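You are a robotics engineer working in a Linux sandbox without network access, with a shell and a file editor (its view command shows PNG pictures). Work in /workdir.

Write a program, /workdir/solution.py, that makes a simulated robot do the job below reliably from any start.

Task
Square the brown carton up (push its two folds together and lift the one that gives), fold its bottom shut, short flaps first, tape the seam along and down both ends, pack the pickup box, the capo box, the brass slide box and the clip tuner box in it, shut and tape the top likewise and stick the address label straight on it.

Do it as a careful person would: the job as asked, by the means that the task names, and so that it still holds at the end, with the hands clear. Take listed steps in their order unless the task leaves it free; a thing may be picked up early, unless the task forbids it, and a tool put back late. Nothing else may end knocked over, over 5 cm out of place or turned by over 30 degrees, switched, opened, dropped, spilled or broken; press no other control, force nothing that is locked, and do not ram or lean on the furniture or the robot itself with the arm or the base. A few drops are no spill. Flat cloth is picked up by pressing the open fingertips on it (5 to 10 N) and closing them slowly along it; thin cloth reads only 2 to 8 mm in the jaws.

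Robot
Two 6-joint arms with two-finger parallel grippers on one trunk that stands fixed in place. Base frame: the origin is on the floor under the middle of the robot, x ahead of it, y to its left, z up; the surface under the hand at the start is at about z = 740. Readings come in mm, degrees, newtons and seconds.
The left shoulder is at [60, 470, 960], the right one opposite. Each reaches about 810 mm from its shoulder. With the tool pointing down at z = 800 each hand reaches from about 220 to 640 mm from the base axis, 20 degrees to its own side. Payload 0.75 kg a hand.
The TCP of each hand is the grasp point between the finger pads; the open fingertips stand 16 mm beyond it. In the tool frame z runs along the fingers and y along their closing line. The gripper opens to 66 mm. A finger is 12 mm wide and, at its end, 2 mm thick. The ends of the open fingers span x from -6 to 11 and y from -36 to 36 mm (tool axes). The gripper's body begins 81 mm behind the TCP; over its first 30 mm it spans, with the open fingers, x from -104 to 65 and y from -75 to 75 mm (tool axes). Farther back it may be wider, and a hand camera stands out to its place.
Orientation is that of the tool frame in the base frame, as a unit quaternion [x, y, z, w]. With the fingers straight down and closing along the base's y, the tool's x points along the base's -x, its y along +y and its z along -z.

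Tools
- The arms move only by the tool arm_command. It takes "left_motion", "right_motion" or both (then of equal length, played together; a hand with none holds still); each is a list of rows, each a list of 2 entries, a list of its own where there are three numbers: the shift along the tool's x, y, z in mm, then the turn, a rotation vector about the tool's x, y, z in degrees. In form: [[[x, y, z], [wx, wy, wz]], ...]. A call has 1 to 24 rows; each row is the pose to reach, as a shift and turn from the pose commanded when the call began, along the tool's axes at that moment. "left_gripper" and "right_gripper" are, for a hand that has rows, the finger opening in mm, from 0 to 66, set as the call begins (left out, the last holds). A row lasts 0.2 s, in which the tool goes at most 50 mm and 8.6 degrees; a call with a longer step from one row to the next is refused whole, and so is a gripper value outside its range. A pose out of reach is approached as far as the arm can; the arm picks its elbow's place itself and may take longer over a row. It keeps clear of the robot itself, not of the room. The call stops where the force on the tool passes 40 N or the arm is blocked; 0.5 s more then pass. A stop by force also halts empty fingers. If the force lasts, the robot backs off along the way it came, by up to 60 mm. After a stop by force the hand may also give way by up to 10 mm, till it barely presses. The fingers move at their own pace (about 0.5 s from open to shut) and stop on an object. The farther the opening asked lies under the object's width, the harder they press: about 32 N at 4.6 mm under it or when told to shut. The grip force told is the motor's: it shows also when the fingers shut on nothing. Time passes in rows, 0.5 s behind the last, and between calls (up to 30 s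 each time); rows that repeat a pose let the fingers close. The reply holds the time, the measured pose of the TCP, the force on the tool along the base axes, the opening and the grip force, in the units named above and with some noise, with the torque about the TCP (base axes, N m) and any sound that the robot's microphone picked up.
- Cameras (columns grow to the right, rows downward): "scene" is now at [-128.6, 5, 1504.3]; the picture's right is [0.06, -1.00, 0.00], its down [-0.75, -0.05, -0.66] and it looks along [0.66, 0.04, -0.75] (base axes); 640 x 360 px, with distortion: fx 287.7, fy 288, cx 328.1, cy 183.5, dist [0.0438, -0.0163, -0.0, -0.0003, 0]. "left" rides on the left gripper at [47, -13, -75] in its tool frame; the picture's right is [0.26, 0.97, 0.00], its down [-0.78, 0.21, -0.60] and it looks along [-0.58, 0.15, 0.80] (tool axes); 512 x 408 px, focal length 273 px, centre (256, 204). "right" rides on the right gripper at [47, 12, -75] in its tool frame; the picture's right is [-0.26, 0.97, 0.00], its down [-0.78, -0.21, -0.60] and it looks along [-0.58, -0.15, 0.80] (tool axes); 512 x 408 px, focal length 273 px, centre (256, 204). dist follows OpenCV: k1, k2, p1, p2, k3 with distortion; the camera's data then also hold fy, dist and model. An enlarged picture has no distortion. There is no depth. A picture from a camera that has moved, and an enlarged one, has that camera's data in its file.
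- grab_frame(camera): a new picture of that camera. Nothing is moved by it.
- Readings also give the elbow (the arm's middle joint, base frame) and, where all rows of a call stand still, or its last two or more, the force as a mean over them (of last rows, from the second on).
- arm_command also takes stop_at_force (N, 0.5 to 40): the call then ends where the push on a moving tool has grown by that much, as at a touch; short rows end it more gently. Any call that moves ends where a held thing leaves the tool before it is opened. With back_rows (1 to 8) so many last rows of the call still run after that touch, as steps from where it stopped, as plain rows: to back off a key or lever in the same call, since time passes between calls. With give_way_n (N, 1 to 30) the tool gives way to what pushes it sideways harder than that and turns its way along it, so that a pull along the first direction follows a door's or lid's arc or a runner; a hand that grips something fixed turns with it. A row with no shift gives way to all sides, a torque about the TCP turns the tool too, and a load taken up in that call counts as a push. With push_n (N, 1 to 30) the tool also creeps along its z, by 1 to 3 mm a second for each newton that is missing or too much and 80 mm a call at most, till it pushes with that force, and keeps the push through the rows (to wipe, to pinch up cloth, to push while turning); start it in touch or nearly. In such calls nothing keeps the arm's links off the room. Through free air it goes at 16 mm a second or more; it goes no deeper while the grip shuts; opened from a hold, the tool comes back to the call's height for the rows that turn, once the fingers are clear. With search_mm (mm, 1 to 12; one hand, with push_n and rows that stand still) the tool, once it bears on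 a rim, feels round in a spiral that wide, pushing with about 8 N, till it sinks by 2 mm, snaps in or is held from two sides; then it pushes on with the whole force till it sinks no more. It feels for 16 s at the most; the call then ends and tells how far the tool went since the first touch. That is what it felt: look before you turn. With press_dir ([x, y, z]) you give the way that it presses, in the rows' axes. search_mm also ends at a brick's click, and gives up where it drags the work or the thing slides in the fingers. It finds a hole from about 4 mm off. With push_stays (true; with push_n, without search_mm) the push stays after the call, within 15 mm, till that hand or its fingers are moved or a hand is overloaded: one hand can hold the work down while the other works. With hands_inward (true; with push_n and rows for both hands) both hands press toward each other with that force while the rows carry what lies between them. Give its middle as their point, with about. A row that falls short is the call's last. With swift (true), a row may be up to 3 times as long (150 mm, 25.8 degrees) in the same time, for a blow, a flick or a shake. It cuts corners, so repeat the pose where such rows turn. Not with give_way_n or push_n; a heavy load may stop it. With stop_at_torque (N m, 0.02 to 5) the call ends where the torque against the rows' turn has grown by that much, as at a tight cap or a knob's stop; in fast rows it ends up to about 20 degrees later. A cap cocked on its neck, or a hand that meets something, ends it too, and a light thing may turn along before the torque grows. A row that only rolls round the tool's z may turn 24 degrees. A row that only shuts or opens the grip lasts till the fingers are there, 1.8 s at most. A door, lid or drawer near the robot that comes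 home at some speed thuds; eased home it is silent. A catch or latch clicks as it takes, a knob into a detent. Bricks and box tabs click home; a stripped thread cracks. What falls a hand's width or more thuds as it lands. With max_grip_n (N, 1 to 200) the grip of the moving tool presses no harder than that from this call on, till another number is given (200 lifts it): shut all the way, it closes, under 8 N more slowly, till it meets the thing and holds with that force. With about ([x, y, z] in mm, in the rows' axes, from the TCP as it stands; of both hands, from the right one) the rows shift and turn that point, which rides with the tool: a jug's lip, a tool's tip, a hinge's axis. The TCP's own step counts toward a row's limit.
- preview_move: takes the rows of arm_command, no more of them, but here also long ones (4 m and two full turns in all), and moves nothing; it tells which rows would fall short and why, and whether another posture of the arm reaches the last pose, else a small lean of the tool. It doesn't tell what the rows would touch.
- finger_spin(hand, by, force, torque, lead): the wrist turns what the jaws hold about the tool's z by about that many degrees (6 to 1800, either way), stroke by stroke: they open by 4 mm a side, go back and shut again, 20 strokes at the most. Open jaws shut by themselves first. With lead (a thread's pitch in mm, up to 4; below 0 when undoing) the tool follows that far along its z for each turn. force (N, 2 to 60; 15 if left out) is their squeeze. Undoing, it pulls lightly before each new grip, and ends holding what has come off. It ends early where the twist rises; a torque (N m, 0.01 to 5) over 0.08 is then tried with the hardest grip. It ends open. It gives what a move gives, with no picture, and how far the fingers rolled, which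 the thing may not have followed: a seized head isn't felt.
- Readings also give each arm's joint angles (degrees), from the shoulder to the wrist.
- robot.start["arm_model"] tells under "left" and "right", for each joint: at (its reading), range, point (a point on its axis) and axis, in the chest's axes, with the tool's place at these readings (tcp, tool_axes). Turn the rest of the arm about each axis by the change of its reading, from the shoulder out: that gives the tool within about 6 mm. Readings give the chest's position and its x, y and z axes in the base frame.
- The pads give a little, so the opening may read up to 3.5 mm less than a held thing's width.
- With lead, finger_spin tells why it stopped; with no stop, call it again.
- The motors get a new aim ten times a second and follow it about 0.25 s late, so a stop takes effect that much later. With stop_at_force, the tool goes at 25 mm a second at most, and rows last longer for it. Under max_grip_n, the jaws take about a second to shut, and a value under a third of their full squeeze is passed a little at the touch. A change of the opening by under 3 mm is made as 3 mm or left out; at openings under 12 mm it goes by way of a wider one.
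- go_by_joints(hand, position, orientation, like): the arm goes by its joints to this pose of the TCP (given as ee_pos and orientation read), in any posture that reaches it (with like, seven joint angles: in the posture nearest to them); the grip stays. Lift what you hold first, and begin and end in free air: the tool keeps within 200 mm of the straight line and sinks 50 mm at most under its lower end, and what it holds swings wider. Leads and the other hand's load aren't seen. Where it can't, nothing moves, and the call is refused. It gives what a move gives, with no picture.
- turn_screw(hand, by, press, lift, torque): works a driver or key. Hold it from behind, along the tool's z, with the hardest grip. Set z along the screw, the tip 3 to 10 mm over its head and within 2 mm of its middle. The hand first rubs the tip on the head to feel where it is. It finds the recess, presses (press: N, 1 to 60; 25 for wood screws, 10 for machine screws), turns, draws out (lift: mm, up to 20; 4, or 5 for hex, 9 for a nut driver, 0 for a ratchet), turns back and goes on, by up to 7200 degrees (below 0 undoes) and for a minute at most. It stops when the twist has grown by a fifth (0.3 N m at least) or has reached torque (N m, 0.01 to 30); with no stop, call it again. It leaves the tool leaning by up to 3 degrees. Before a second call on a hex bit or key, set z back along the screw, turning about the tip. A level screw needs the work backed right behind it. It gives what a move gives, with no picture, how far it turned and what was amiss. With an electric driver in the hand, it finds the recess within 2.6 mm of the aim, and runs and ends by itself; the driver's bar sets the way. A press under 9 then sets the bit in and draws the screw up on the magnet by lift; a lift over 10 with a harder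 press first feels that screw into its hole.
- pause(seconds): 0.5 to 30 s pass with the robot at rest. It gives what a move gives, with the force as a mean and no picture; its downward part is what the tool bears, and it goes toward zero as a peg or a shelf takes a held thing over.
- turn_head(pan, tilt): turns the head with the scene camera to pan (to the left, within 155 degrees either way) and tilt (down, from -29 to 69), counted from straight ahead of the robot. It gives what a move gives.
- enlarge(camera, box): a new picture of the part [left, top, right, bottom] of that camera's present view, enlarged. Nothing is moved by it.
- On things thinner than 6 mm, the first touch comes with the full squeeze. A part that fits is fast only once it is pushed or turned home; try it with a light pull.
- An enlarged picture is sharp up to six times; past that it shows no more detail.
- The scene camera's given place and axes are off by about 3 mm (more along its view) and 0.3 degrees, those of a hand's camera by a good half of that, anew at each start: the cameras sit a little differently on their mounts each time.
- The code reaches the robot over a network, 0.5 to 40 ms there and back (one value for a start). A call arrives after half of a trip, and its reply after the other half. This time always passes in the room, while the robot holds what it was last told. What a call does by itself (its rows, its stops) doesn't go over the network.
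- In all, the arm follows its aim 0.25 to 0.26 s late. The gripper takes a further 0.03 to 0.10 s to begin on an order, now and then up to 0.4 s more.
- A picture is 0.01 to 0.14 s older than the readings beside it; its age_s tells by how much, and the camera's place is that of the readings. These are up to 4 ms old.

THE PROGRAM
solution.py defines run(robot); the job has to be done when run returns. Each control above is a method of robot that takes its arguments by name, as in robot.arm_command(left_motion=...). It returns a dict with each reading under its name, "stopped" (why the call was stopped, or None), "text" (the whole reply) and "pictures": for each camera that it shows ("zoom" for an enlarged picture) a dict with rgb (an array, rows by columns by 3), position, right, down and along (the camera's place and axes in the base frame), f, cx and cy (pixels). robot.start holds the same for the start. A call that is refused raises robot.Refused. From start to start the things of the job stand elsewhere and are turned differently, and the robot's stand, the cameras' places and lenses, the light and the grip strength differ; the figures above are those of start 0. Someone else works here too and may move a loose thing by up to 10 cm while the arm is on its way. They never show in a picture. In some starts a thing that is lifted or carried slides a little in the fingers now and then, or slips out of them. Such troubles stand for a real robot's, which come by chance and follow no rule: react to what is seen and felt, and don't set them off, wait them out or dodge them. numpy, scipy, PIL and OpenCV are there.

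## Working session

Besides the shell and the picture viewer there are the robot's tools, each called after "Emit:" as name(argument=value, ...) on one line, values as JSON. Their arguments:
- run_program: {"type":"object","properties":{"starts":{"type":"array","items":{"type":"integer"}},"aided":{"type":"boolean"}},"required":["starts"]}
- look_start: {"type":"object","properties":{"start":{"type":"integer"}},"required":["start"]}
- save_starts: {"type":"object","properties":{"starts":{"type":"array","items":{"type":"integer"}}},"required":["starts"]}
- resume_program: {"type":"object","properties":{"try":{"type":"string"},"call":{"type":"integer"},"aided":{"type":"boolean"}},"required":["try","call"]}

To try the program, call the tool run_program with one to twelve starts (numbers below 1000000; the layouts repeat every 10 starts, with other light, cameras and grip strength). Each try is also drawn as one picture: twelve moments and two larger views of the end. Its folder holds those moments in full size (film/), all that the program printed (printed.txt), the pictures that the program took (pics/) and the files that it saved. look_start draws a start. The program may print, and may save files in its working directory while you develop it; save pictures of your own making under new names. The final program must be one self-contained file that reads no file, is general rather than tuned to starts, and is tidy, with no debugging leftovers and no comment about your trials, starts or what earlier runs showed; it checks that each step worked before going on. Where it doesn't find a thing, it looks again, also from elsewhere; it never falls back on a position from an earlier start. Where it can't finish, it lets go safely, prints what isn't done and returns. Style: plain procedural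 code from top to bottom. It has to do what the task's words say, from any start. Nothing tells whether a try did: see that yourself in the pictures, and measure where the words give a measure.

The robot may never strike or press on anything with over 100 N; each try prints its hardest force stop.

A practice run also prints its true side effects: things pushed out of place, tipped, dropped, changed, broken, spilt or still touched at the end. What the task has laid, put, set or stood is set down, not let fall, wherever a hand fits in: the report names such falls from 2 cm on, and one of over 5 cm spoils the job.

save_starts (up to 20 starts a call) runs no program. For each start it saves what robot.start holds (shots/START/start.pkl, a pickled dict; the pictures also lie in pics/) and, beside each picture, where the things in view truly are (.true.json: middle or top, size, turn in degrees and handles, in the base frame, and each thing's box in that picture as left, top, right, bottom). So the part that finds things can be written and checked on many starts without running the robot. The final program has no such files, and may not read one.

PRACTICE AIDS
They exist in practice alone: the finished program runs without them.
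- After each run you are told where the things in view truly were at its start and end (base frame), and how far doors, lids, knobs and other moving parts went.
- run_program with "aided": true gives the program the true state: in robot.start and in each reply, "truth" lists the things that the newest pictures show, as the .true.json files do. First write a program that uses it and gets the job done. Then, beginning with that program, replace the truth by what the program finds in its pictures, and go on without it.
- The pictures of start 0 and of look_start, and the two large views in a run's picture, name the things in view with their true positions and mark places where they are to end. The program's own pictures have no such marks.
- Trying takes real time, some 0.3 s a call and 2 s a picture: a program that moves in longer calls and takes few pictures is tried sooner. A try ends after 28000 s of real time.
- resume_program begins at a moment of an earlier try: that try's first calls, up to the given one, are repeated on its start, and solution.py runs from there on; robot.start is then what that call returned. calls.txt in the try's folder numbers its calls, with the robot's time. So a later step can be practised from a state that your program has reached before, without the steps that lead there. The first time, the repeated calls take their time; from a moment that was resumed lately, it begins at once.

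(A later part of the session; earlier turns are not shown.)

```bash
cd /workdir; cat src/50_boxes.py src/75_flip.py src/90_run.py; cat dev/harness.py
```

```text
# ---------------------------------------------------------------- moving the boxes

def corners_of(item):
    frame, size = item
    return place(frame, cuboid(size)[-2:].reshape(-1, 3))


def rim_of(item):
    """Points along a block's upper and lower edges."""
    corners = corners_of(item).reshape(2, 4, 3)
    return np.linspace(corners, np.roll(corners, 1, axis=1), 4, endpoint=False).reshape(-1, 3)


def box_grips(size):
    """Tool poses, in a box's frame, that grip it across its width; the plainest come first."""
    return [flat_pose(0, 0, end, 0) @ tip_at(vec(share * size[0], 0, max(size[2] - 23, 6)), pointing(0, pitch))
            for pitch in (0, 12, 24, 36) for share in (0, 0.14, -0.14, 0.28, -0.28) for end in (0, 180)]


def can_lower(hand, tool, height, gap, blocks, room=2):
    """Whether the hand, that far open, can come straight down to the pose from that height."""
    points = np.vstack([place(shifted(tool, UP * z), hand_points(gap)) for z in range(0, height + 1, 20)])
    return path_joints(hand, [shifted(tool, UP * height), tool])[1] > 3 and clearance(points, blocks) > room


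def plan_carry(name, goals, walls=None):
    """A hand, its grip on the box, and the first of the goals (pose, height to come from) that it can take it to."""
    frame, size = S.blocks[name]
    others = [item for key, item in S.blocks.items() if key != name]
    picks = [(hand, held) for held in box_grips(size) for hand in HANDS
             if can_lower(hand, frame @ held, 60, size[1] + 10, others)]
    for goal, height in goals:
        for hand, held in picks:
            if can_lower(hand, goal @ held, height, size[1] + 8, walls or others):
                return hand, held, goal, height
    return None


def box_below(name, hand, frame, size):
    """The pose of a box as the hand's camera sees it, or None if it is not where it was thought to be."""
    view = hand_look(hand)
    seen = find_box(view, name, frame[2, 3])
    if seen is None:
        mask = outline(view, place(frame, cuboid(size)))
        return frame if cv2.mean(colours(view)[BOXES[name][0]].astype(np.float32), mask)[0] > 0.4 else None
    yaw = wrap(bearing(seen[0][:, 0]) - bearing(frame[:, 0]), 180)
    same = np.all(seen[1] == size) and np.linalg.norm(seen[0][:3, 3] - frame[:3, 3]) < 10 and abs(yaw) < 10
    return flat_pose(*seen[0][:2, 3], bearing(frame[:, 0]) + yaw, frame[2, 3]) if same else None


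def pick_box(name, hand, held):
    """Look at the box from above, grip it and lift it. False if it is no longer there or was missed."""
    frame, size = S.blocks[name]
    travel(hand, shifted(frame @ held, UP * 60), gap=66)
    for height in (60, 33):
        move(**{hand: shifted(frame @ held, UP * height)}, step=15)
        frame = box_below(name, hand, frame, size)
        if frame is None:
            return False
    stopped = move(**{hand: [shifted(frame @ held, UP * 28), frame @ held]}, step=8, grips={hand: min(size[1] + 12, 66)})
    if not stopped and lag(hand)[2] < 5:
        grip(hand, 0)
    if abs(gap_of(hand) - size[1] + 1) > 5:
        grip(hand, 66)
        nudge(hand, UP * 60, step=15)
        return False
    S.held[hand], S.load[hand] = place(inverse(held), rim_of(block(np.eye(4), size))), (1.0, TIP)
    del S.blocks[name]
    if nudge(hand, UP * 50, step=12) and abs(gap_of(hand) - size[1] + 1) > 5:
        empty_hand(hand)
        return False
    return True


def empty_hand(hand):
    S.held[hand], S.load[hand], S.contact[hand] = np.zeros((0, 3)), (0.0, TIP), TIP


def lower_box(hand, tool, height):
    """Lower the hand till the box in it stands. Returns how high over the pose that was."""
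    for z in [*range(height - 40, 15, -40), 10, 4, -1, -5]:
        if move(**{hand: shifted(tool, UP * z)}, step=12) or lag(hand)[2] > 4:
            break
    return actual(hand)[2, 3] - tool[2, 3]


def carry_box(name, hand, held, goal, height):
    """Take a box to the goal and set it down there, or back where it was if something is in the way."""
    home, size = S.blocks[name]
    if not pick_box(name, hand, held):
        return
    for frame, above in ((goal, height), (home, 60)):
        travel(hand, shifted(frame @ held, UP * above), pace=0.7)
        if abs(gap_of(hand) - size[1] + 1) > 5:
            break
        if lower_box(hand, frame @ held, above) < 18 or frame is home:
            grip(hand, min(size[1] + 10, 66))
            S.blocks[name] = block(frame, size)
            empty_hand(hand)
        move(**{hand: shifted(frame @ held, UP * above)}, step=15)
        if name in S.blocks:
            break
    empty_hand(hand)


def free_spots(name, zone, handy=False):
    """Places on the bare table, away from the zone's points, where a box could wait; the nearest come first."""
    frame, size = S.blocks[name]
    view = look(vec(440, np.sign(frame[1, 3]) * 360, TABLE), 620)
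    masks = colours(view)
    bare = cv2.dilate(masks["table"].astype(np.uint8), np.ones((3, 3))) | outline(view, place(frame, cuboid(size + 8)))
    others = [item for key, item in S.blocks.items() if key not in (name, "table")]
    wish = vec(400, 280 * np.sign(frame[1, 3]), TABLE) if handy else frame[:3, 3]
    spots = [vec(x, y * np.sign(frame[1, 3]), TABLE) for x in range(260, 660, 20) for y in range(120, 620, 20)]
    for spot in sorted(spots, key=lambda spot: np.linalg.norm(spot - wish)):
        for yaw in (0, 90, 45, 135):
            goal = flat_pose(*spot[:2], yaw)
            points = rim_of(block(goal, size + (10, 30, 0)))
            pixels = project(view, points[points[:, 2] < TABLE + 1]).astype(int)
            if ((pixels >= 0) & (pixels < bare.shape[::-1])).all() and bare[pixels[:, 1], pixels[:, 0]].all() \
                    and clearance(points, others) > 8 and clearance(zone, [block(goal, size)]) > 16:
                yield goal, 60


def clear_zone(zone):
    """Set aside the boxes that lie at these points."""
    for _ in range(12):
        in_the_way = [name for name in S.unpacked if clearance(zone, [S.blocks[name]]) < 7]
        if not in_the_way:
            return
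        for name in in_the_way:
            plan = plan_carry(name, free_spots(name, zone))
            if plan:
                carry_box(name, *plan)
                break
        else:
            break
        survey()
    raise Failed("no room could be made for the carton")


# ---------------------------------------------------------------- turning the carton over

DIAGONAL = np.degrees(np.arctan2(WIDTH, LENGTH))
CORNER_SPAN, CORNER_HEIGHT = 240.0, 60.0


def at_corners(middle, azimuth, rolled, tilt, squeeze=0.0, out=0.0):
    """Both hands' open fingers astride opposite upright edges of the carton, which is rolled about the line between."""
    across = heading(azimuth)
    spin = turn(across, -rolled)
    side = spin @ heading(azimuth + 90)
    return {hand: (tip_at(middle - s * (across * (CORNER_SPAN / 2 + out) + side * 11),
                          axes(across * s * cos(tilt) - spin @ UP * sin(tilt), side * s)), across * s * squeeze)
            for hand, s in SIDE.items()}


def between_hands():
    return abs(np.linalg.norm(fingertips("left") - fingertips("right")) - CORNER_SPAN) < 12


def turn_over(top):
    """Squeeze the carton between two edges, roll it over in the air and set it down on its taped bottom."""
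    start, azimuth = top[:3, 3] - UP * CORNER_HEIGHT, bearing(top[:, 0]) - DIAGONAL
    high, end = vec(440, -20, 1015), vec(S.work[0, 3] - 5, 0, TABLE + CORNER_HEIGHT - 2)
    lift = [at_corners(start * (1 - t) + high * t + UP * 40 * sin(180 * t), azimuth * (1 - t) - 88 * t, 0, 35 - 20 * t, 10)
            for t in np.linspace(0, 1, 7)]
    over = [at_corners(high, -88, rolled, 15 * cos(rolled), 10) for rolled in range(0, 181, 15)]
    down = [at_corners(high * (1 - t) + end * t, -88 + 26 * t, 180, -15 - 30 * min(1.5 * t, 1), 10)
            for t in np.linspace(0, 1, 7)]
    ready = at_corners(start, azimuth, 0, 35, out=50)
    for hand in HANDS:
        travel(hand, ready[hand][0], 66)
    if np.linalg.norm(see_carton(BOTTOM_UP, [SHUT])[0][:3, 3] - top[:3, 3]) > 8:
        return
    move_both([at_corners(start, azimuth, 0, 35, out=6), lift[0]], step=6, hold=2)
    if not between_hands():
        return move_both([ready])
    for stations in (lift, over, down):
        for _ in range(3):
            if not move_both(stations, step=12, swing=5, hold=1):
                break
            stations = stations[np.argmin([np.abs(station["left"][0] - aim("left")).sum() for station in stations]):]
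    move_both([at_corners(end + UP * z, -62, 180, -45, out=out) for z, out in ((0, 4), (5, 45), (60, 80))], step=10)
    S.blocks["carton"] = block(flat_pose(*end[:2], -62 - DIAGONAL), (LENGTH + 6, WIDTH + 6, UPRIGHT + FLAP + 3))


def flip_carton():
    for _ in range(4):
        park(*HANDS)
        if stands_upright():
            return
        turn_over(see_carton(BOTTOM_UP, [SHUT])[0])
    raise Failed("the carton could not be turned over")


def stands_upright():
    """Whether the carton stands on its bottom with its flaps up, rather than on its flaps."""
    view = look(vec(S.work[0, 3], -30, TABLE + 100), 500)
    fits = [find_standing(view, rim, flaps) for rim, flaps in ((UPRIGHT, OPEN), (BOTTOM_UP, SHUT))]
    need(any(fits), "the carton is no longer standing where it can be seen")
    return tape_cover(view, max(filter(None, fits), key=lambda fit: fit[2])[0] @ pose(UP * BOTTOM_UP))[0] < 0.3


# ---------------------------------------------------------------- packing

FLOOR = TABLE + 7


def packing_spots(name, footprint):
    """Places for a box along the carton's middle, on its floor or on a packed box; the lowest come first."""
    size = S.blocks[name][1]
    packed = [S.blocks[key] for key in BOXES if key not in S.unpacked]
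    spots = []
    for along in (-54, 54) if size[0] > 80 else (-45, 45, -54, 54, -25, 25, 0):
        frame = footprint @ pose(X * along)
        under = [item for item in packed if clearance(rim_of(item), [block(frame, size + (4, 4, 200))]) < 0]
        level, bearer = max([(item[0][2, 3] + item[1][2], item) for item in under], key=lambda entry: entry[0],
                            default=(FLOOR, None))
        goal = shifted(frame, UP * (level - TABLE))
        steady = bearer is None or clearance([goal[:3, 3] - UP * 10], [bearer]) < -8
        if steady and level + size[2] < TABLE + UPRIGHT - 8:
            spots.append((goal, int(TABLE + UPRIGHT + FLAP + 18 - level)))
    return sorted(spots, key=lambda spot: -spot[1])


def walls_of(footprint):
    """The open carton's four walls with their upright flaps, as obstacles."""
    half = vec(LENGTH, WIDTH, 0) / 2 + 98
    return [block(footprint @ pose(-inward * half), np.where(inward == 0, (600, 600, UPRIGHT + FLAP), 200))
            for inward in INWARD]


def seen_inside(name, hand, footprint):
    """Look down into the carton: roughly where the box is in it, or None."""
    travel(hand, footprint @ pose((-20 * SIDE[hand], 0, 228), pointing(90 + 90 * SIDE[hand], -30)), 66)
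    view = hand_look(hand)
    opening = outline(view, place(footprint, cuboid(vec(LENGTH - 20, WIDTH - 20, 0), low=UPRIGHT + FLAP)))
    for points in blobs(view, colours(view)[BOXES[name][0]] & (opening > 0), TABLE + 55, 400)[:1]:
        middle, _, _, yaw = rectangle(points)
        return block(flat_pose(*middle, yaw, FLOOR), BOXES[name][1])
    return None


def pack_boxes():
    for _ in range(14):
        if not S.unpacked:
            break
        survey()
        name, footprint = S.unpacked[0], see_carton(UPRIGHT, [OPEN])[0] @ pose(-UP * UPRIGHT)
        plan = plan_carry(name, packing_spots(name, footprint), walls_of(footprint))
        if plan is None:
            plan = plan_carry(name, free_spots(name, work_zone(), handy=True))
            need(plan is not None, f"the {name} box is out of reach")
        carry_box(name, *plan)
        inside = seen_inside(name, plan[0], footprint)
        if inside is not None:
            S.blocks.setdefault(name, inside)
            S.unpacked.remove(name)
    need(not S.unpacked, "the boxes could not all be packed")
    for name in BOXES:
        del S.blocks[name]

# ---------------------------------------------------------------- the job

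def begin(robot):
    S.robot, S.reading, S.heard, S.adrift = robot, robot.start, "", set(HANDS)
    S.head_error, S.gun, S.busy, S.unpacked = np.eye(4), None, set(), list(BOXES)
    S.blocks = {"table": block(flat_pose(600, 0, 0, TABLE - 200), (1200, 2400, 200)),
                "stand": block(flat_pose(0, 0, 0, 633), (360, 1400, 200))}
    for name in ("offset", "joints", "force", "way", "sent", "gap", "load", "contact", "held", "base", "mount",
                 "mount_error", "white"):
        setattr(S, name, {})
    for hand in HANDS:
        S.offset[hand], S.base[hand], S.gap[hand] = np.zeros(6), np.eye(4), gap_of(hand)
        empty_hand(hand)
        view = as_view(robot.start["pictures"][hand], hand)
        S.mount[hand], S.white[hand] = inverse(actual(hand)) @ view.frame, white_point(view)
        anchor_command(hand)


def look_around():
    note_backdrop()
    S.work = flat_pose(max(405, S.table_edge + 105), -72, -38)
"""dev harness: loads src/*.py as one module P, wraps the robot, checkpoints"""
import sys,os,glob,pickle,types,builtins,traceback,time
import numpy as np, cv2
np.set_printoptions(precision=1,suppress=True,linewidth=170)
def source(): return ''.join(open(f).read() for f in sorted(glob.glob('/workdir/src/*.py')))
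def load():
    m=types.ModuleType('prog'); sys.modules['prog']=m; src=source(); fn=f'/tmp/prog_{os.getpid()}.py'; open(fn,'w').write(src)
    exec(compile(src,fn,'exec'),m.__dict__); return m
P=load(); S=P.S
def out(*a):
    with open('out.txt','a') as f: builtins.print(*a,file=f)
P.print=out
class D: n=0; truth={}; last={}; pics=[]; tag=''
class Proxy:
    def __init__(s,r): s._r=r; s.start=r.start; s.Refused=r.Refused
    def __getattr__(s,name):
        def f(**k):
            D.n+=1
            r=getattr(s._r,name)(**k)
            if r.get('stopped'): out(f'  [{D.n}] STOP',r['stopped'])
            for key in r:
                if 'out of reach' in key or key=='heard': out(f'  [{D.n}]',key,':',r[key])
            if 'truth' in r and r['pictures']:
                D.last={t['name'].replace('brown carton ',''):t for t in r['truth']}; D.truth.update(D.last)
            if r['pictures']:
                with open('views.pkl','ab') as fh: pickle.dump(dict(n=D.n,tag=D.tag,png={k:cv2.imencode('.png',np.asarray(v['rgb']))[1] for k,v in r['pictures'].items()},truth=D.last if 'truth' in r else None,pic={k:{a:b for a,b in v.items() if a!='rgb'} for k,v in r['pictures'].items()},head_error=getattr(S,'head_error',None),joints=dict(getattr(S,'joints',{})),cam_error=P.camera_error(k['camera'],P.read_joints(k['camera'])) if k.get('camera') in getattr(S,'mount_error',{}) else np.eye(4)),fh)
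            return r
        return f
def ckpt(name,quiet=False):
    d={k:v for k,v in vars(S).items() if k!='robot'}; d['reading']={k:v for k,v in d['reading'].items() if k!='pictures'}
    pickle.dump(dict(S=d,n=D.n,truth=D.truth),open(f'ck_{name}.pkl','wb')); quiet or out(f'CKPT {name} {D.n} t={S.reading["time_s"]}')
def restore(path,robot=None):
    d=pickle.load(open('/workdir/runs/'+path,'rb')); vars(S).update(d['S']); D.n=d['n']; D.truth=d['truth']; S.robot=robot
    if hasattr(S,'white') and not isinstance(S.white,dict):
        n=int(path.split('/')[0].split('start')[1]); st=pickle.load(open(f'/workdir/shots/{n}/start.pkl','rb')) if os.path.exists(f'/workdir/shots/{n}') else None
        S.white={'scene':S.white,**{h:P.white_point(P.as_view(st['pictures'][h])) if st else S.white for h in P.HANDS}}
        for v in (S.head,getattr(S,'backdrop',S.head)): v.camera='scene'
def main(robot,body,ck=None):
    robot=Proxy(robot)
    try:
        if ck: restore(ck,robot)
        else: P.begin(robot)
        body()
    except Exception as e: out(repr(e),[f'{f.name}:{f.line[:60]}' for f in traceback.extract_tb(e.__traceback__) if 'harness' not in f.filename][-4:])
def flaps():
    t=D.last; c=t.get('brown carton',{})
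    out('   T',' '.join(f"{''.join(w[0] for w in k.split())}={v['now']:.0f}" for k,v in t.items() if 'now' in v and abs(v['now'])>1.5 and k not in('back wall',)),'|',c.get('centre'),c.get('yaw'),c.get('tilt'),*[v for k,v in t.items() if 'tape' in k and 'gun' not in k])
def rep(tag='',hs=('left','right')):
    s=f'[{D.n}] {tag}'
    for h in hs:
        a,b=P.actual(h),P.aim(h); s+=f" | {h[0]} {a[:3,3]} e{a[:3,3]-b[:3,3]} r{P.turn_vector(a[:3,:3]@b[:3,:3].T)} gap{P.gap_of(h)}"
    out(s)
def views(run):
    """all pictures of a run as corrected views with truth"""
    from PIL import Image
    res=[]; files=sorted(glob.glob(f'/workdir/runs/{run}/pics/*.png'),key=lambda f:int(os.path.basename(f).split('_')[0])); files=[f for f in files if not os.path.basename(f).startswith('000')]
    with open(f'/workdir/runs/{run}/views.pkl','rb') as f:
        while 1:
            try: d=pickle.load(f)
            except EOFError: return res
            for k,p in d['pic'].items():
                rgb=cv2.imdecode(d['png'][k],1) if 'png' in d else np.array(Image.open(files.pop(0)).convert('RGB'))
                v=P.corrected(P.as_view(dict(p,rgb=rgb),'scene' if k=='zoom' else k),d['head_error'] if k in('zoom','scene') else d.get('cam_error',np.eye(4)))
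                v.n,v.tag,v.truth,v.kind,v.joints=d['n'],d['tag'],d['truth'],k,d['joints']; res.append(v)
class Fake:
    """ideal robot for dry runs of motions"""
    class Refused(Exception): pass
    def __init__(s,start): s.start=start; s.r={k:v for k,v in start.items() if k!='truth'}; s.r['pictures']={}; s.rows=0
    def put(s,h,T):
        q0=np.array(s.r[h+'_joint angles'])[P.READ_JOINTS]; q=P.joints_for(h,S.base[h]@T,q0)
        assert q is not None,'fake: out of reach'
        if abs(q-q0).max()>30: builtins.print('!! jump',h,q0,q,D.n)
        if ((q<P.LIMITS[0]+.2)|(q>P.LIMITS[1]-.2)).any(): builtins.print('!! limit',h,q,D.n)
        s.r[h+'_joint angles']=np.insert(q,2,0).tolist(); s.r[h+'_ee_pos']=T[:3,3].tolist(); s.r[h+'_orientation']=P.Rotation.from_matrix(T[:3,:3]).as_quat().tolist()
    def arm_command(s,**k):
        for h in P.HANDS:
            last=S.sent[h]
            if h+'_gripper' in k: s.r[h+'_finger_gap']=k[h+'_gripper']
            for d,w in k.get(h+'_motion',[]):
                T=S.sent[h]@P.pose(d,P.turn(np.array(w))); c=P.inverse(last)@T; last=T; s.rows+=1
                if np.linalg.norm(c[:3,3])>50 or np.linalg.norm(P.turn_vector(c[:3,:3]))>8.6: builtins.print('!! row too long',h,D.n)
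                s.put(h,T)
        return dict(s.r)
    def go_by_joints(s,hand,position,orientation,like): s.put(hand,P.pose(position,P.Rotation.from_quat(orientation).as_matrix())); return dict(s.r)
    def turn_head(s,**k): return dict(s.r)
    def pause(s,**k): return dict(s.r)
    def grab_frame(s,camera): return dict(s.r,pictures={camera:pickle.load(open('/workdir/shots/0/start.pkl','rb'))['pictures'][camera]})
    def enlarge(s,**k): return dict(s.r,pictures={'zoom':s.grab_frame('scene')['pictures']['scene']})

PAL=dict(table=(40,80,50),green=(0,255,0),blue=(0,80,255),red=(255,0,0),brown=(200,160,110),orange=(255,120,0),yellow=(255,255,0),white=(255,255,255),dark=(70,70,70))
def seg(v):
    im=np.zeros_like(v.rgb); im[:]=(120,0,120)
    for k,m in P.colours(v).items(): im[m]=PAL[k]
    return im
def draw(v,faces,col=(0,255,255),im=None,k=1):
    if im is None: im=cv2.resize(v.rgb,None,fx=k,fy=k,interpolation=cv2.INTER_CUBIC)
    cv2.polylines(im,list(np.round(((P.project(v,faces)+.5)*k-.5)*16).astype(np.int32)),True,col,1,cv2.LINE_AA,4); return im
def sheet(ims,cols,sc=1,fn='/workdir/tmp/a.png'):
    h=max(i.shape[0] for i in ims); w=max(i.shape[1] for i in ims); M=np.zeros((-(-len(ims)//cols)*h,cols*w,3),np.uint8)
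    for k,i in enumerate(ims): M[k//cols*h:k//cols*h+i.shape[0],k%cols*w:k%cols*w+i.shape[1]]=i
    cv2.imwrite(fn,cv2.resize(M,None,fx=sc,fy=sc,interpolation=cv2.INTER_AREA)[...,::-1])
def away(): S.robot.turn_head(pan=150,tilt=-25)
def replay(V):
    """make look() return the saved view whose centre is nearest to the point"""
    def look(p,h):
        return min(V,key=lambda v:np.linalg.norm(P.project(v,p)-(320,179))+300*abs(np.log(358*P.place(P.inverse(v.frame),p)[2]/v.f/h)))
    P.look=look
def brief(x):
    if isinstance(x,np.ndarray) and x.shape==(4,4): return f'({x[0,3]:.0f},{x[1,3]:.0f},{x[2,3]:.0f}|{P.bearing(x[:,0]):.1f})'
    if isinstance(x,(tuple,list)) and len(x) and any(x[-1] is y for y in P.STAGES): return '..'
    if isinstance(x,list) and len(x) and isinstance(x[0],tuple): return f'<{len(x)}>'
    if isinstance(x,(tuple,list)): return '['+' '.join(map(brief,x[:6]))+']'
    if isinstance(x,np.ndarray): return str(x) if x.size<7 else '..'
    if isinstance(x,float): return f'{x:.2f}'
    return '..' if isinstance(x,types.SimpleNamespace) or callable(x) or isinstance(x,types.GeneratorType) else str(x)
def spy(*names,after=None,pic=None):
    for name in names:
        def w(*a,_f=getattr(P,name),_n=name,**k):
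            ckpt(f'{D.n}_{_n}',True)
            r=_f(*a,**k); out(f'[{D.n}] {_n}',*map(brief,a),'->',brief(r))
            if after: after()
            return r
        setattr(P,name,w)
def peek(p=None,h=420):
    D.tag='peek'; P.look(P.vec(S.work[0,3],-40,860) if p is None else P.vec(*p),h); D.tag=''; flaps()
def steps(*names):
    for n in names:
        f,*a=n if isinstance(n,tuple) else (n,)
        getattr(P,f)(*a); ckpt(f+''.join(str(int(x)) for x in a))
pr=builtins.print
def trace(p=None,h=420,names=('move',),hands=True):
    """picture + truth after every move"""
    for name in names:
        def w(*a,_f=getattr(P,name),**k):
            r=_f(*a,**k); hs=[x for x in P.HANDS if k.get(x) is not None]
            fr=[f for f in traceback.extract_stack() if 'prog_' in f.filename or 'solution' in f.filename]
            if hs: out(f'[{D.n}] {fr[-1].name}',*[f'{x[0]}{P.actual(x)[:3,3]} lag{P.lag(x)} r{P.turn_vector(P.actual(x)[:3,:3]@P.aim(x)[:3,:3].T).round()}' for x in hs]); peek(p,h)
            return r
        setattr(P,name,w)
def fest(h):
    """force that the tool exerts, from the joints' lag"""
    q=P.read_joints(h)+S.offset[h]; qs=P.joints_for(h,S.base[h]@S.sent[h],P.read_joints(h))-P.read_joints(h)
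    l0=P.spring_lead(h,q,np.zeros(3))[0]; A=np.column_stack([P.spring_lead(h,q,e)[0]-l0 for e in np.eye(3)])
    return np.linalg.lstsq(A,qs-l0,rcond=None)[0]
```

```bash
cd /workdir; cat src/20_cam.py src/30_see.py src/40_find.py
```

```text
# ---------------------------------------------------------------- cameras

def as_view(picture, camera="scene"):
    rotation = Rotation.from_matrix(np.column_stack([picture[k] for k in ("right", "down", "along")])).as_matrix()
    return SimpleNamespace(rgb=np.asarray(picture["rgb"]), frame=pose(picture["position"], rotation),
                           f=picture["f"], centre=vec(picture["cx"], picture["cy"]) - 0.5, camera=camera)


def corrected(view, error):
    return SimpleNamespace(**{**vars(view), "frame": error @ view.frame})


def project(view, points):
    local = place(inverse(view.frame), points)
    return view.centre + view.f * local[..., :2] / np.maximum(local[..., 2:], 1)


def on_plane(view, pixels, point, normal=UP):
    """Where the rays through the pixels meet a plane."""
    flat = (np.asarray(pixels, float) - view.centre) / view.f
    rays = flat @ view.frame[:3, :2].T + view.frame[:3, 2]
    origin = view.frame[:3, 3]
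    return origin + rays * ((point - origin) @ normal / (rays @ normal))[..., None]


def look(point, height):
    """An enlarged picture from the head camera that is so many mm high at a point."""
    size = np.array(S.head.rgb.shape[1::-1])
    half = size * min(height * S.head.f / place(inverse(S.head.frame), point)[2] / size[1], 1) / 2
    middle = np.clip(project(S.head, point), half, size - half)
    reply = S.robot.enlarge(camera="scene", box=[int(v) for v in np.r_[middle - half, middle + half]])
    return corrected(as_view(reply["pictures"]["zoom"]), S.head_error)


def camera_error(hand, joints):
    return tool_pose(hand, joints + S.offset[hand]) @ S.mount_error[hand] @ inverse(read_pose(hand, joints))


def hand_look(hand):
    """A picture from a hand's camera, with the place where that camera truly is."""
    view = as_view(S.robot.grab_frame(camera=hand)["pictures"][hand], hand)
    return corrected(view, camera_error(hand, read_joints(hand)))


def grey(view):
    return cv2.cvtColor(view.rgb, cv2.COLOR_RGB2GRAY)


def local_contrast(image):
    mean = cv2.GaussianBlur(image.astype(np.float32), (0, 0), 8)
    return np.clip(128 + 200 * (image - mean) / (mean + 10), 0, 255).astype(np.uint8)


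# ---------------------------------------------------------------- calibration

LEAFLET_LEAN = 30
# Places and rolls of a hand's camera, on its own side, from which it looks at the leaflet.
STATIONS = (((430, 50, 1000), 135), ((300, 100, 1150), 180), ((300, 100, 1150), 0), ((300, 300, 980), -90),
            ((430, 330, 1100), 180), ((430, 330, 1100), 90), ((300, 300, 980), 90))


def find_leaflet():
    """The middle of the leaflet: the densest patch of print behind the work."""
    view = look(vec(730, 0, 860), 560)
    corners = cv2.goodFeaturesToTrack(local_contrast(grey(view)), 400, 0.05, 3)[:, 0]
    points = on_plane(view, corners, UP * 870)
    near = np.linalg.norm(points[:, None] - points, axis=2) < 220
    return np.median(points[near[near.sum(1).argmax()]], axis=0)


def match_print(reference, view):
    """Pixels of the same flat print in two pictures, or None."""
    first, second = grey(reference), grey(view)
    sift = cv2.SIFT_create(2000, contrastThreshold=0.02)
    (keys_a, marks_a), (keys_b, marks_b) = sift.detectAndCompute(first, None), sift.detectAndCompute(second, None)
    pairs = [m for m, n in cv2.BFMatcher().knnMatch(marks_b, marks_a, k=2) if m.distance < 0.8 * n.distance]
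    here = np.float32([keys_a[m.trainIdx].pt for m in pairs])
    there = np.float32([keys_b[m.queryIdx].pt for m in pairs])
    corners = cv2.goodFeaturesToTrack(first, 400, 0.03, 6)[:, 0]
    for tolerance in (2.0, 0.6, 0.6):
        mapping, fits = cv2.findHomography(here, there, cv2.RANSAC, tolerance) if len(here) >= 15 else (None, None)
        if mapping is None or fits.sum() < 15:
            return None
        result = here[fits[:, 0] > 0], there[fits[:, 0] > 0]
        warped = cv2.warpPerspective(second, mapping, first.shape[::-1], flags=cv2.WARP_INVERSE_MAP | cv2.INTER_CUBIC)
        moved, found, error = cv2.calcOpticalFlowPyrLK(local_contrast(cv2.GaussianBlur(first, (0, 0), 0.9)),
                                                       local_contrast(warped), corners, None, maxLevel=1)
        good = (found[:, 0] > 0) & (error[:, 0] < 15)
        here, there = corners[good], cv2.perspectiveTransform(moved[None], mapping)[0][good]
    return result if len(result[0]) >= 30 else None


def fit_errors(reference, middle, shots, touches):
    """Find the errors of the head camera and of each arm's mount, joints and camera. Returns the misfit in pixels."""
    spread = np.r_[3, 3, 3, 0.3, 0.3, 0.3, 30, 0.1, 100,
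                   [2, 1, 1, 4, 4, 4, 2, 2, 2, 0.2, 0.2, 0.2, 4, 4, 4, 0.5, 0.5, 0.5] * 2]

    def adopt(values):
        x = values * spread
        S.head_error = pose(reference.frame[:3, 3] + x[:3], turn(x[3:6])) @ pose(-reference.frame[:3, 3])
        for hand, y in zip(HANDS, x[9:].reshape(2, 18)):
            S.joints[hand], S.offset[hand] = S.joints[hand] + y[:6] - S.offset[hand], y[:6]
            S.mount_error[hand] = pose(y[6:9], turn(y[9:12]))
            S.base[hand] = pose(shoulder(hand) + y[12:15], turn(y[15:])) @ pose(-shoulder(hand))
        leaning = turn(UP, x[6]) @ turn(Y, LEAFLET_LEAN + x[7])
        return middle + leaning[:, 0] * x[8], leaning

    def printed(pixels, point, leaning):
        return on_plane(corrected(reference, S.head_error), pixels, point, leaning[:, 0])

    def misfit(values):
        plane = adopt(values)
        errors = [(project(corrected(view, camera_error(hand, joints)), printed(here, *plane)) - there).ravel()
                  * 6 / np.sqrt(len(here)) for hand, joints, view, here, there in shots]
        heights = [place(tool_pose(hand, joints + S.offset[hand]), TIP)[2] - TABLE for hand, joints in touches]
        return np.r_[values, heights, np.concatenate(errors)]

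    values = least_squares(misfit, least_squares(misfit, np.zeros(len(spread))).x, loss="soft_l1").x
    point, leaning = adopt(values)
    centre = printed(np.vstack([shot[3] for shot in shots]), point, leaning).mean(0)
    S.leaflet = flat_pose(*(centre - leaning[:, 2] * (centre[2] - TABLE) / leaning[2, 2])[:2], bearing(leaning[:, 0]))
    return np.linalg.norm(misfit(values)[len(values) + len(touches):]) / 6 / np.sqrt(len(shots))


def shoot_leaflet(hand, reference, middle):
    """Pictures of the leaflet from a hand in several postures, matched with the head camera's."""
    shots = []
    for (x, y, z), roll in STATIONS:
        eye = vec(min(x, middle[0] - 290), y * SIDE[hand] + middle[1] / 2, z)
        camera = pose(eye, axes(middle - eye, -UP) @ turn(UP, roll * SIDE[hand]))
        joints = joints_for(hand, camera @ inverse(S.mount[hand]))
        if joint_margin(hand, joints) > 3 and room_for(hand, [joints]) > 20:
            travel(hand, joints, gap=66)
            view = as_view(S.robot.grab_frame(camera=hand)["pictures"][hand], hand)
            matched = match_print(reference, view)
            if matched:
                shots.append((hand, read_joints(hand), view, *matched))
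    park(hand)
    return shots


def feel_table(hand):
    """Joint readings at which the fingertips rest on bare spots of the table."""
    touches = []
    for wish in ((300, 250), (560, 250)):
        view = look(vec(440, 330 * SIDE[hand], TABLE), 520)
        bare = cv2.distanceTransform(colours(view)["table"].astype(np.uint8), cv2.DIST_L2, 3)
        spots = on_plane(view, np.argwhere(bare > 26)[::5, ::-1], UP * TABLE)
        for spot in sorted(spots, key=lambda spot: np.linalg.norm(spot[:2] - vec(1, SIDE[hand]) * wish))[:300]:
            above = tip_at(spot + UP * 110, pointing(0))
            if joint_margin(hand, joints_for(hand, above)) > 3 and room_for(hand, [joints_for(hand, above)]) > 15:
                travel(hand, above, gap=0)
                if not nudge(hand, -UP * 92, step=12):
                    push(hand, -UP, 3, hold=12)
                    touches += [(hand, read_joints(hand))] * bool(abs(place(actual(hand), TIP)[2] - TABLE) < 14)
                move(**{hand: above})
                break
        park(hand)
    return touches


def calibrate():
    """Find how far the arms truly are from their readings, by the leaflet's print and the table's top."""
    S.blocks["things"] = block(flat_pose(600, 0, 0), (900, 1400, 90))
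    park(*HANDS)
    S.robot.turn_head(pan=0, tilt=45)
    S.head = as_view(S.robot.grab_frame(camera="scene")["pictures"]["scene"])
    S.white["scene"] = white_point(look(vec(480, 0, TABLE), 900))
    for _ in range(3):
        S.head_error = np.eye(4)
        middle = find_leaflet()
        S.blocks["leaflet"] = block(flat_pose(middle[0] + 20, middle[1], 0), (260, 480, 270))
        reference = look(middle, 420)
        shots = [shoot_leaflet(hand, reference, middle) for hand in HANDS]
        if min(map(len, shots)) >= 4 and fit_errors(reference, middle, sum(shots, []), []) < 1.5:
            break
    else:
        raise Failed("the arms could not be calibrated on the leaflet")
    S.blocks["leaflet"] = block(S.leaflet @ pose(0, turn(Y, LEAFLET_LEAN)) @ pose(X * 80), (160, 480, 315))
    fit_errors(reference, middle, sum(shots, []), feel_table("left") + feel_table("right"))
    del S.blocks["things"]

# ---------------------------------------------------------------- colours and outlines

# Ranges of hue (degrees) and saturation, in logarithmic colour ratios with white at zero.
COLOURS = {"table": (-175, -130, 0.16, 0.37), "green": (-165, -128, 0.37, 9), "blue": (115, 160, 0.2, 9),
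           "red": (-25, 12, 0.45, 9), "brown": (-80, -38, 0.21, 0.56), "orange": (-68, -45, 0.56, 9),
           "yellow": (-90, -70, 0.6, 9)}


def colour_ratios(view):
    light = np.log(cv2.GaussianBlur(view.rgb.astype(np.float32), (0, 0), 0.8) + 4)
    return np.dstack([light[..., 0] - light[..., 1], light[..., 2] - light[..., 1], light[..., 1]])


def white_point(view):
    """The colour ratios and brightness that white has in a picture, judged by the green table."""
    ratios = colour_ratios(view)
    return np.median(ratios[(ratios[..., 0] < -0.11) & (ratios[..., 1] < 0)], axis=0) + (0.23, 0.12, 0.84)


def colours(view):
    """A mask for each colour, and for white and dark."""
    ratios = colour_ratios(view) - S.white[view.camera]
    hue, strength = np.degrees(np.arctan2(ratios[..., 1], ratios[..., 0])), np.hypot(ratios[..., 0], ratios[..., 1])
    masks = {name: (hue > a) & (hue <= b) & (strength > c) & (strength <= d) for name, (a, b, c, d) in COLOURS.items()}
    masks["white"] = (strength < 0.16) & (ratios[..., 2] > -0.35)
    masks["dark"] = (strength < 0.2) & (ratios[..., 2] < -0.85) & ~masks["table"]
    return masks


def prism(outline, low, high):
    """The faces of a prism over a convex outline with an even number of corners, as quadrangles."""
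    bottom, top = (np.c_[outline, np.full(len(outline), z)] for z in (low, high))
    sides = [[bottom[i - 1], bottom[i], top[i], top[i - 1]] for i in range(len(outline))]
    caps = [ring[[i, i + 1, -i - 2, -i - 1]] for ring in (bottom, top) for i in range(len(outline) // 2 - 1)]
    return np.array(sides + caps)


def cuboid(size, x=0.0, y=0.0, low=0.0):
    return prism(vec([1, 1], [-1, 1], [-1, -1], [1, -1]) * size[:2] / 2 + (x, y), low, low + size[2])


def drum(x, y, radius, low, high):
    angles = np.arange(0, 360, 22.5)
    return prism(np.c_[x + radius * cos(angles), y + radius * sin(angles)], low, high)


def outline(view, faces):
    """The pixels that these faces cover."""
    mask = np.zeros(view.rgb.shape[:2], np.uint8)
    for corners in np.round(project(view, faces) * 16).clip(-1e6, 1e6).astype(np.int32):
        cv2.fillConvexPoly(mask, corners, 1, cv2.LINE_8, 4)
    return mask


def covered(view, faces, weights):
    """The sum of the weights over the pixels that the faces cover."""
    mask = outline(view, faces)
    return cv2.mean(weights, mask)[0] * cv2.countNonZero(mask)


def climb(merit, start, steps, rounds=2):
    """The values near start with the highest merit; steps gives the scale of each."""
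    best = np.array(start, float)
    for k in range(rounds):
        simplex = np.vstack([np.zeros(len(best)), np.eye(len(best)) * (-0.5) ** k])
        found = minimize(lambda x: -merit(best + x * steps), simplex[0], method="Nelder-Mead",
                         options={"initial_simplex": simplex, "xatol": 0.03, "fatol": 1e9, "adaptive": True})
        best = best + found.x * steps
    return best, -found.fun


def blobs(view, mask, height, least):
    """The patches of a mask that cover at least so many mm^2 of a level plane, largest first, as points."""
    mask = cv2.morphologyEx(mask.astype(np.uint8), cv2.MORPH_OPEN, np.ones((2, 2)))
    mask = cv2.morphologyEx(mask, cv2.MORPH_CLOSE, np.ones((5, 5)))
    found = []
    for contour in cv2.findContours(mask, cv2.RETR_EXTERNAL, cv2.CHAIN_APPROX_NONE)[0]:
        points = on_plane(view, contour[:, 0], UP * height)[:, :2].astype(np.float32)
        found.append((cv2.contourArea(points), points))
    return [points for area, points in sorted(found, key=lambda entry: -entry[0]) if area >= least]


def rectangle(points):
    """The middle, length, width and bearing of the smallest rectangle round the points."""
    middle, (a, b), angle = cv2.minAreaRect(points)
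    return vec(*middle), max(a, b), min(a, b), angle if a >= b else angle + 90


# ---------------------------------------------------------------- the things on the table

BOXES = {"pickup": ("blue", vec(95, 54, 36)), "capo": ("red", vec(95, 50, 26)),
         "brass slide": ("yellow", vec(72, 34, 34)), "clip tuner": ("green", vec(68, 52, 30))}
LABEL, LABEL_HEIGHT = vec(114, 76, 0), 815.0
# The tape gun's frame has its origin in the roller, x from the handle to the roller, z along the axle.
ROLL_AT = vec(-106, 59, 0)
ROLL, HANDLE = drum(*ROLL_AT[:2], 54, -24, 24), cuboid(vec(126, 22, 32), -229, 33.6, -16)


def evidence(masks, *names):
    """Per pixel: 1 for these colours, 0 for print and for what may be the robot, -1 for other colours."""
    mine = np.any([masks[name] for name in names], axis=0)
    foreign = np.any([masks[name] for name in COLOURS if name not in names], axis=0)
    return mine.astype(np.float32) - foreign


def fit_lying(view, parts, guesses):
    """The place on the table where parts, each a pair of faces and pixel weights, fit best, and how well."""
    def merit(values):
        return sum(covered(view, place(flat_pose(*values), faces), weights) for faces, weights in parts)

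    values, score = climb(merit, max(guesses, key=merit), vec(5, 5, 5))
    frame = flat_pose(*values)
    seen = sum(covered(view, place(frame, faces), np.maximum(np.abs(weights), 0.2)) for faces, weights in parts)
    return frame, score / max(seen, 1)


def on_table(points, margin=0):
    """Whether a patch lies on the part of the table that is in front of the leaflet or beside it."""
    middle = np.r_[points.mean(0), TABLE]
    ahead, aside, _ = place(inverse(S.leaflet), middle)
    return 150 < middle[0] < 850 and abs(middle[1]) < 680 and (ahead < -margin or abs(aside) > 230 + ahead * 0.25)


def find_box(view, name, floor=TABLE):
    """The pose and size of a box as it lies, on whichever face, or None."""
    colour, size = BOXES[name]
    weights = evidence(colours(view), colour)
    if S.gun is not None:
        weights[outline(view, place(S.gun, np.vstack([ROLL, HANDLE * (1.02, 1, 1.3)]))) > 0] = 0
    found = []
    for points in [points for points in blobs(view, weights > 0, floor + 15, 700) if on_table(points)][:2]:
        hull = cv2.convexHull(points)[:, 0]
        weights[cv2.erode(outline(view, [np.c_[hull, np.full(len(hull), floor + 15)]]), np.ones((5, 5))) > 0] = 1
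        guesses = [np.r_[points.mean(0) + (shift, 0), yaw] for yaw in range(0, 180, 15) for shift in (0, -15)]
        for bonus, lying in ((1.05, size), (1, size[[0, 2, 1]]), (1, size[[1, 2, 0]])):
            faces = cuboid(lying, low=floor - TABLE)
            frame, quality = fit_lying(view, [(faces, weights)], guesses)
            found.append((bonus * covered(view, place(frame, faces), weights), quality, frame, lying))
    _, quality, frame, lying = max(found, key=lambda entry: entry[0], default=(0, 0, None, None))
    return block(shifted(frame, UP * (floor - TABLE)), lying) if quality > 0.6 else None


def find_gun(view):
    """The pose of the tape gun lying on its side, or None."""
    masks = colours(view)
    for points in blobs(view, masks["orange"], TABLE + 30, 4000)[:1]:
        level = pose(UP * 29 - ROLL_AT)
        parts = [(place(level, ROLL), evidence(masks, "orange", "red")), (place(level, HANDLE), evidence(masks, "red"))]
        frame, quality = fit_lying(view, parts, [np.r_[points.mean(0), yaw] for yaw in range(0, 360, 5)])
        if quality > 0.6:
            return frame @ level
    return None


def find_label(view):
    """The middle of the label on its feeder, with x from the free end into the feeder, or None."""
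    masks = colours(view)
    for points in blobs(view, masks["white"], LABEL_HEIGHT, 6000):
        middle, length, width, yaw = rectangle(points)
        if abs(length - LABEL[0]) < 15 and abs(width - LABEL[1]) < 15 and on_table(points, 40):
            weights = np.where(masks["white"], 1, -1).astype(np.float32)
            weights[outline(view, place(flat_pose(*middle, yaw, LABEL_HEIGHT), cuboid(LABEL * 0.88))) > 0] = 1
            frame = fit_lying(view, [(cuboid(LABEL, low=LABEL_HEIGHT - TABLE), weights)], [np.r_[middle, yaw]])[0]
            feeder = cuboid(vec(120, 118, 75), 26)
            body = (~(masks["table"] | masks["white"])).astype(np.float32) - masks["table"]
            frame = max((frame, frame @ flat_pose(0, 0, 180, 0)), key=lambda end: covered(view, place(end, feeder), body))
            return shifted(frame, UP * (LABEL_HEIGHT - TABLE))
    return None


def seek(finder, near=None, height=520):
    """What the finder sees: near a point first, then anywhere on the table, at last from the hands."""
    for point in [near] * (near is not None) + [vec(440, y, TABLE) for y in (0, -360, 360)]:
        found = finder(look(point, height if point is near else 520))
        if found is not None:
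            return found
    for hand in [hand for hand in HANDS if hand not in S.busy]:
        for y in (380, 150):
            travel(hand, pose((330, y * SIDE[hand], 1050), pointing(-SIDE[hand] * 30, 10)), gap=66)
            found = finder(hand_look(hand))
            park(hand)
            if found is not None:
                return found
    return None


def gun_pose():
    """Where the tape gun is, on the table or in the right hand."""
    return actual("right") @ inverse(S.gun_grip) if S.gun is None else S.gun


def note_gun(frame):
    S.gun = frame
    S.blocks["roll"] = block(frame @ pose(ROLL_AT - UP * 29), (104, 104, 54))
    S.blocks["handle"] = block(frame @ pose((-231, 33.6, -29)), (130, 22, 46))
    S.blocks["roller"] = block(frame @ pose((-25, 15, -29)), (80, 60, 56))


def survey():
    """Find the tape gun, the label and the boxes that are not packed yet."""
    park(*HANDS)
    views = [look(vec(440, y, TABLE), 520) for y in (-360, 360)]

    def locate(name, finder, views):
        found = next((found for found in map(finder, views) if found is not None), None)
        found = seek(finder) if found is None else found
        need(found is not None, f"the {name} was not found")
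        return found

    note_gun(locate("tape gun", find_gun, views))
    S.label = locate("label", find_label, views[::-1])
    S.blocks["feeder"] = block(S.label @ pose((24, 0, TABLE - LABEL_HEIGHT)), (124, 118, 75))
    for name in S.unpacked:
        S.blocks[name] = locate(name + " box", lambda view: find_box(view, name), views)
```

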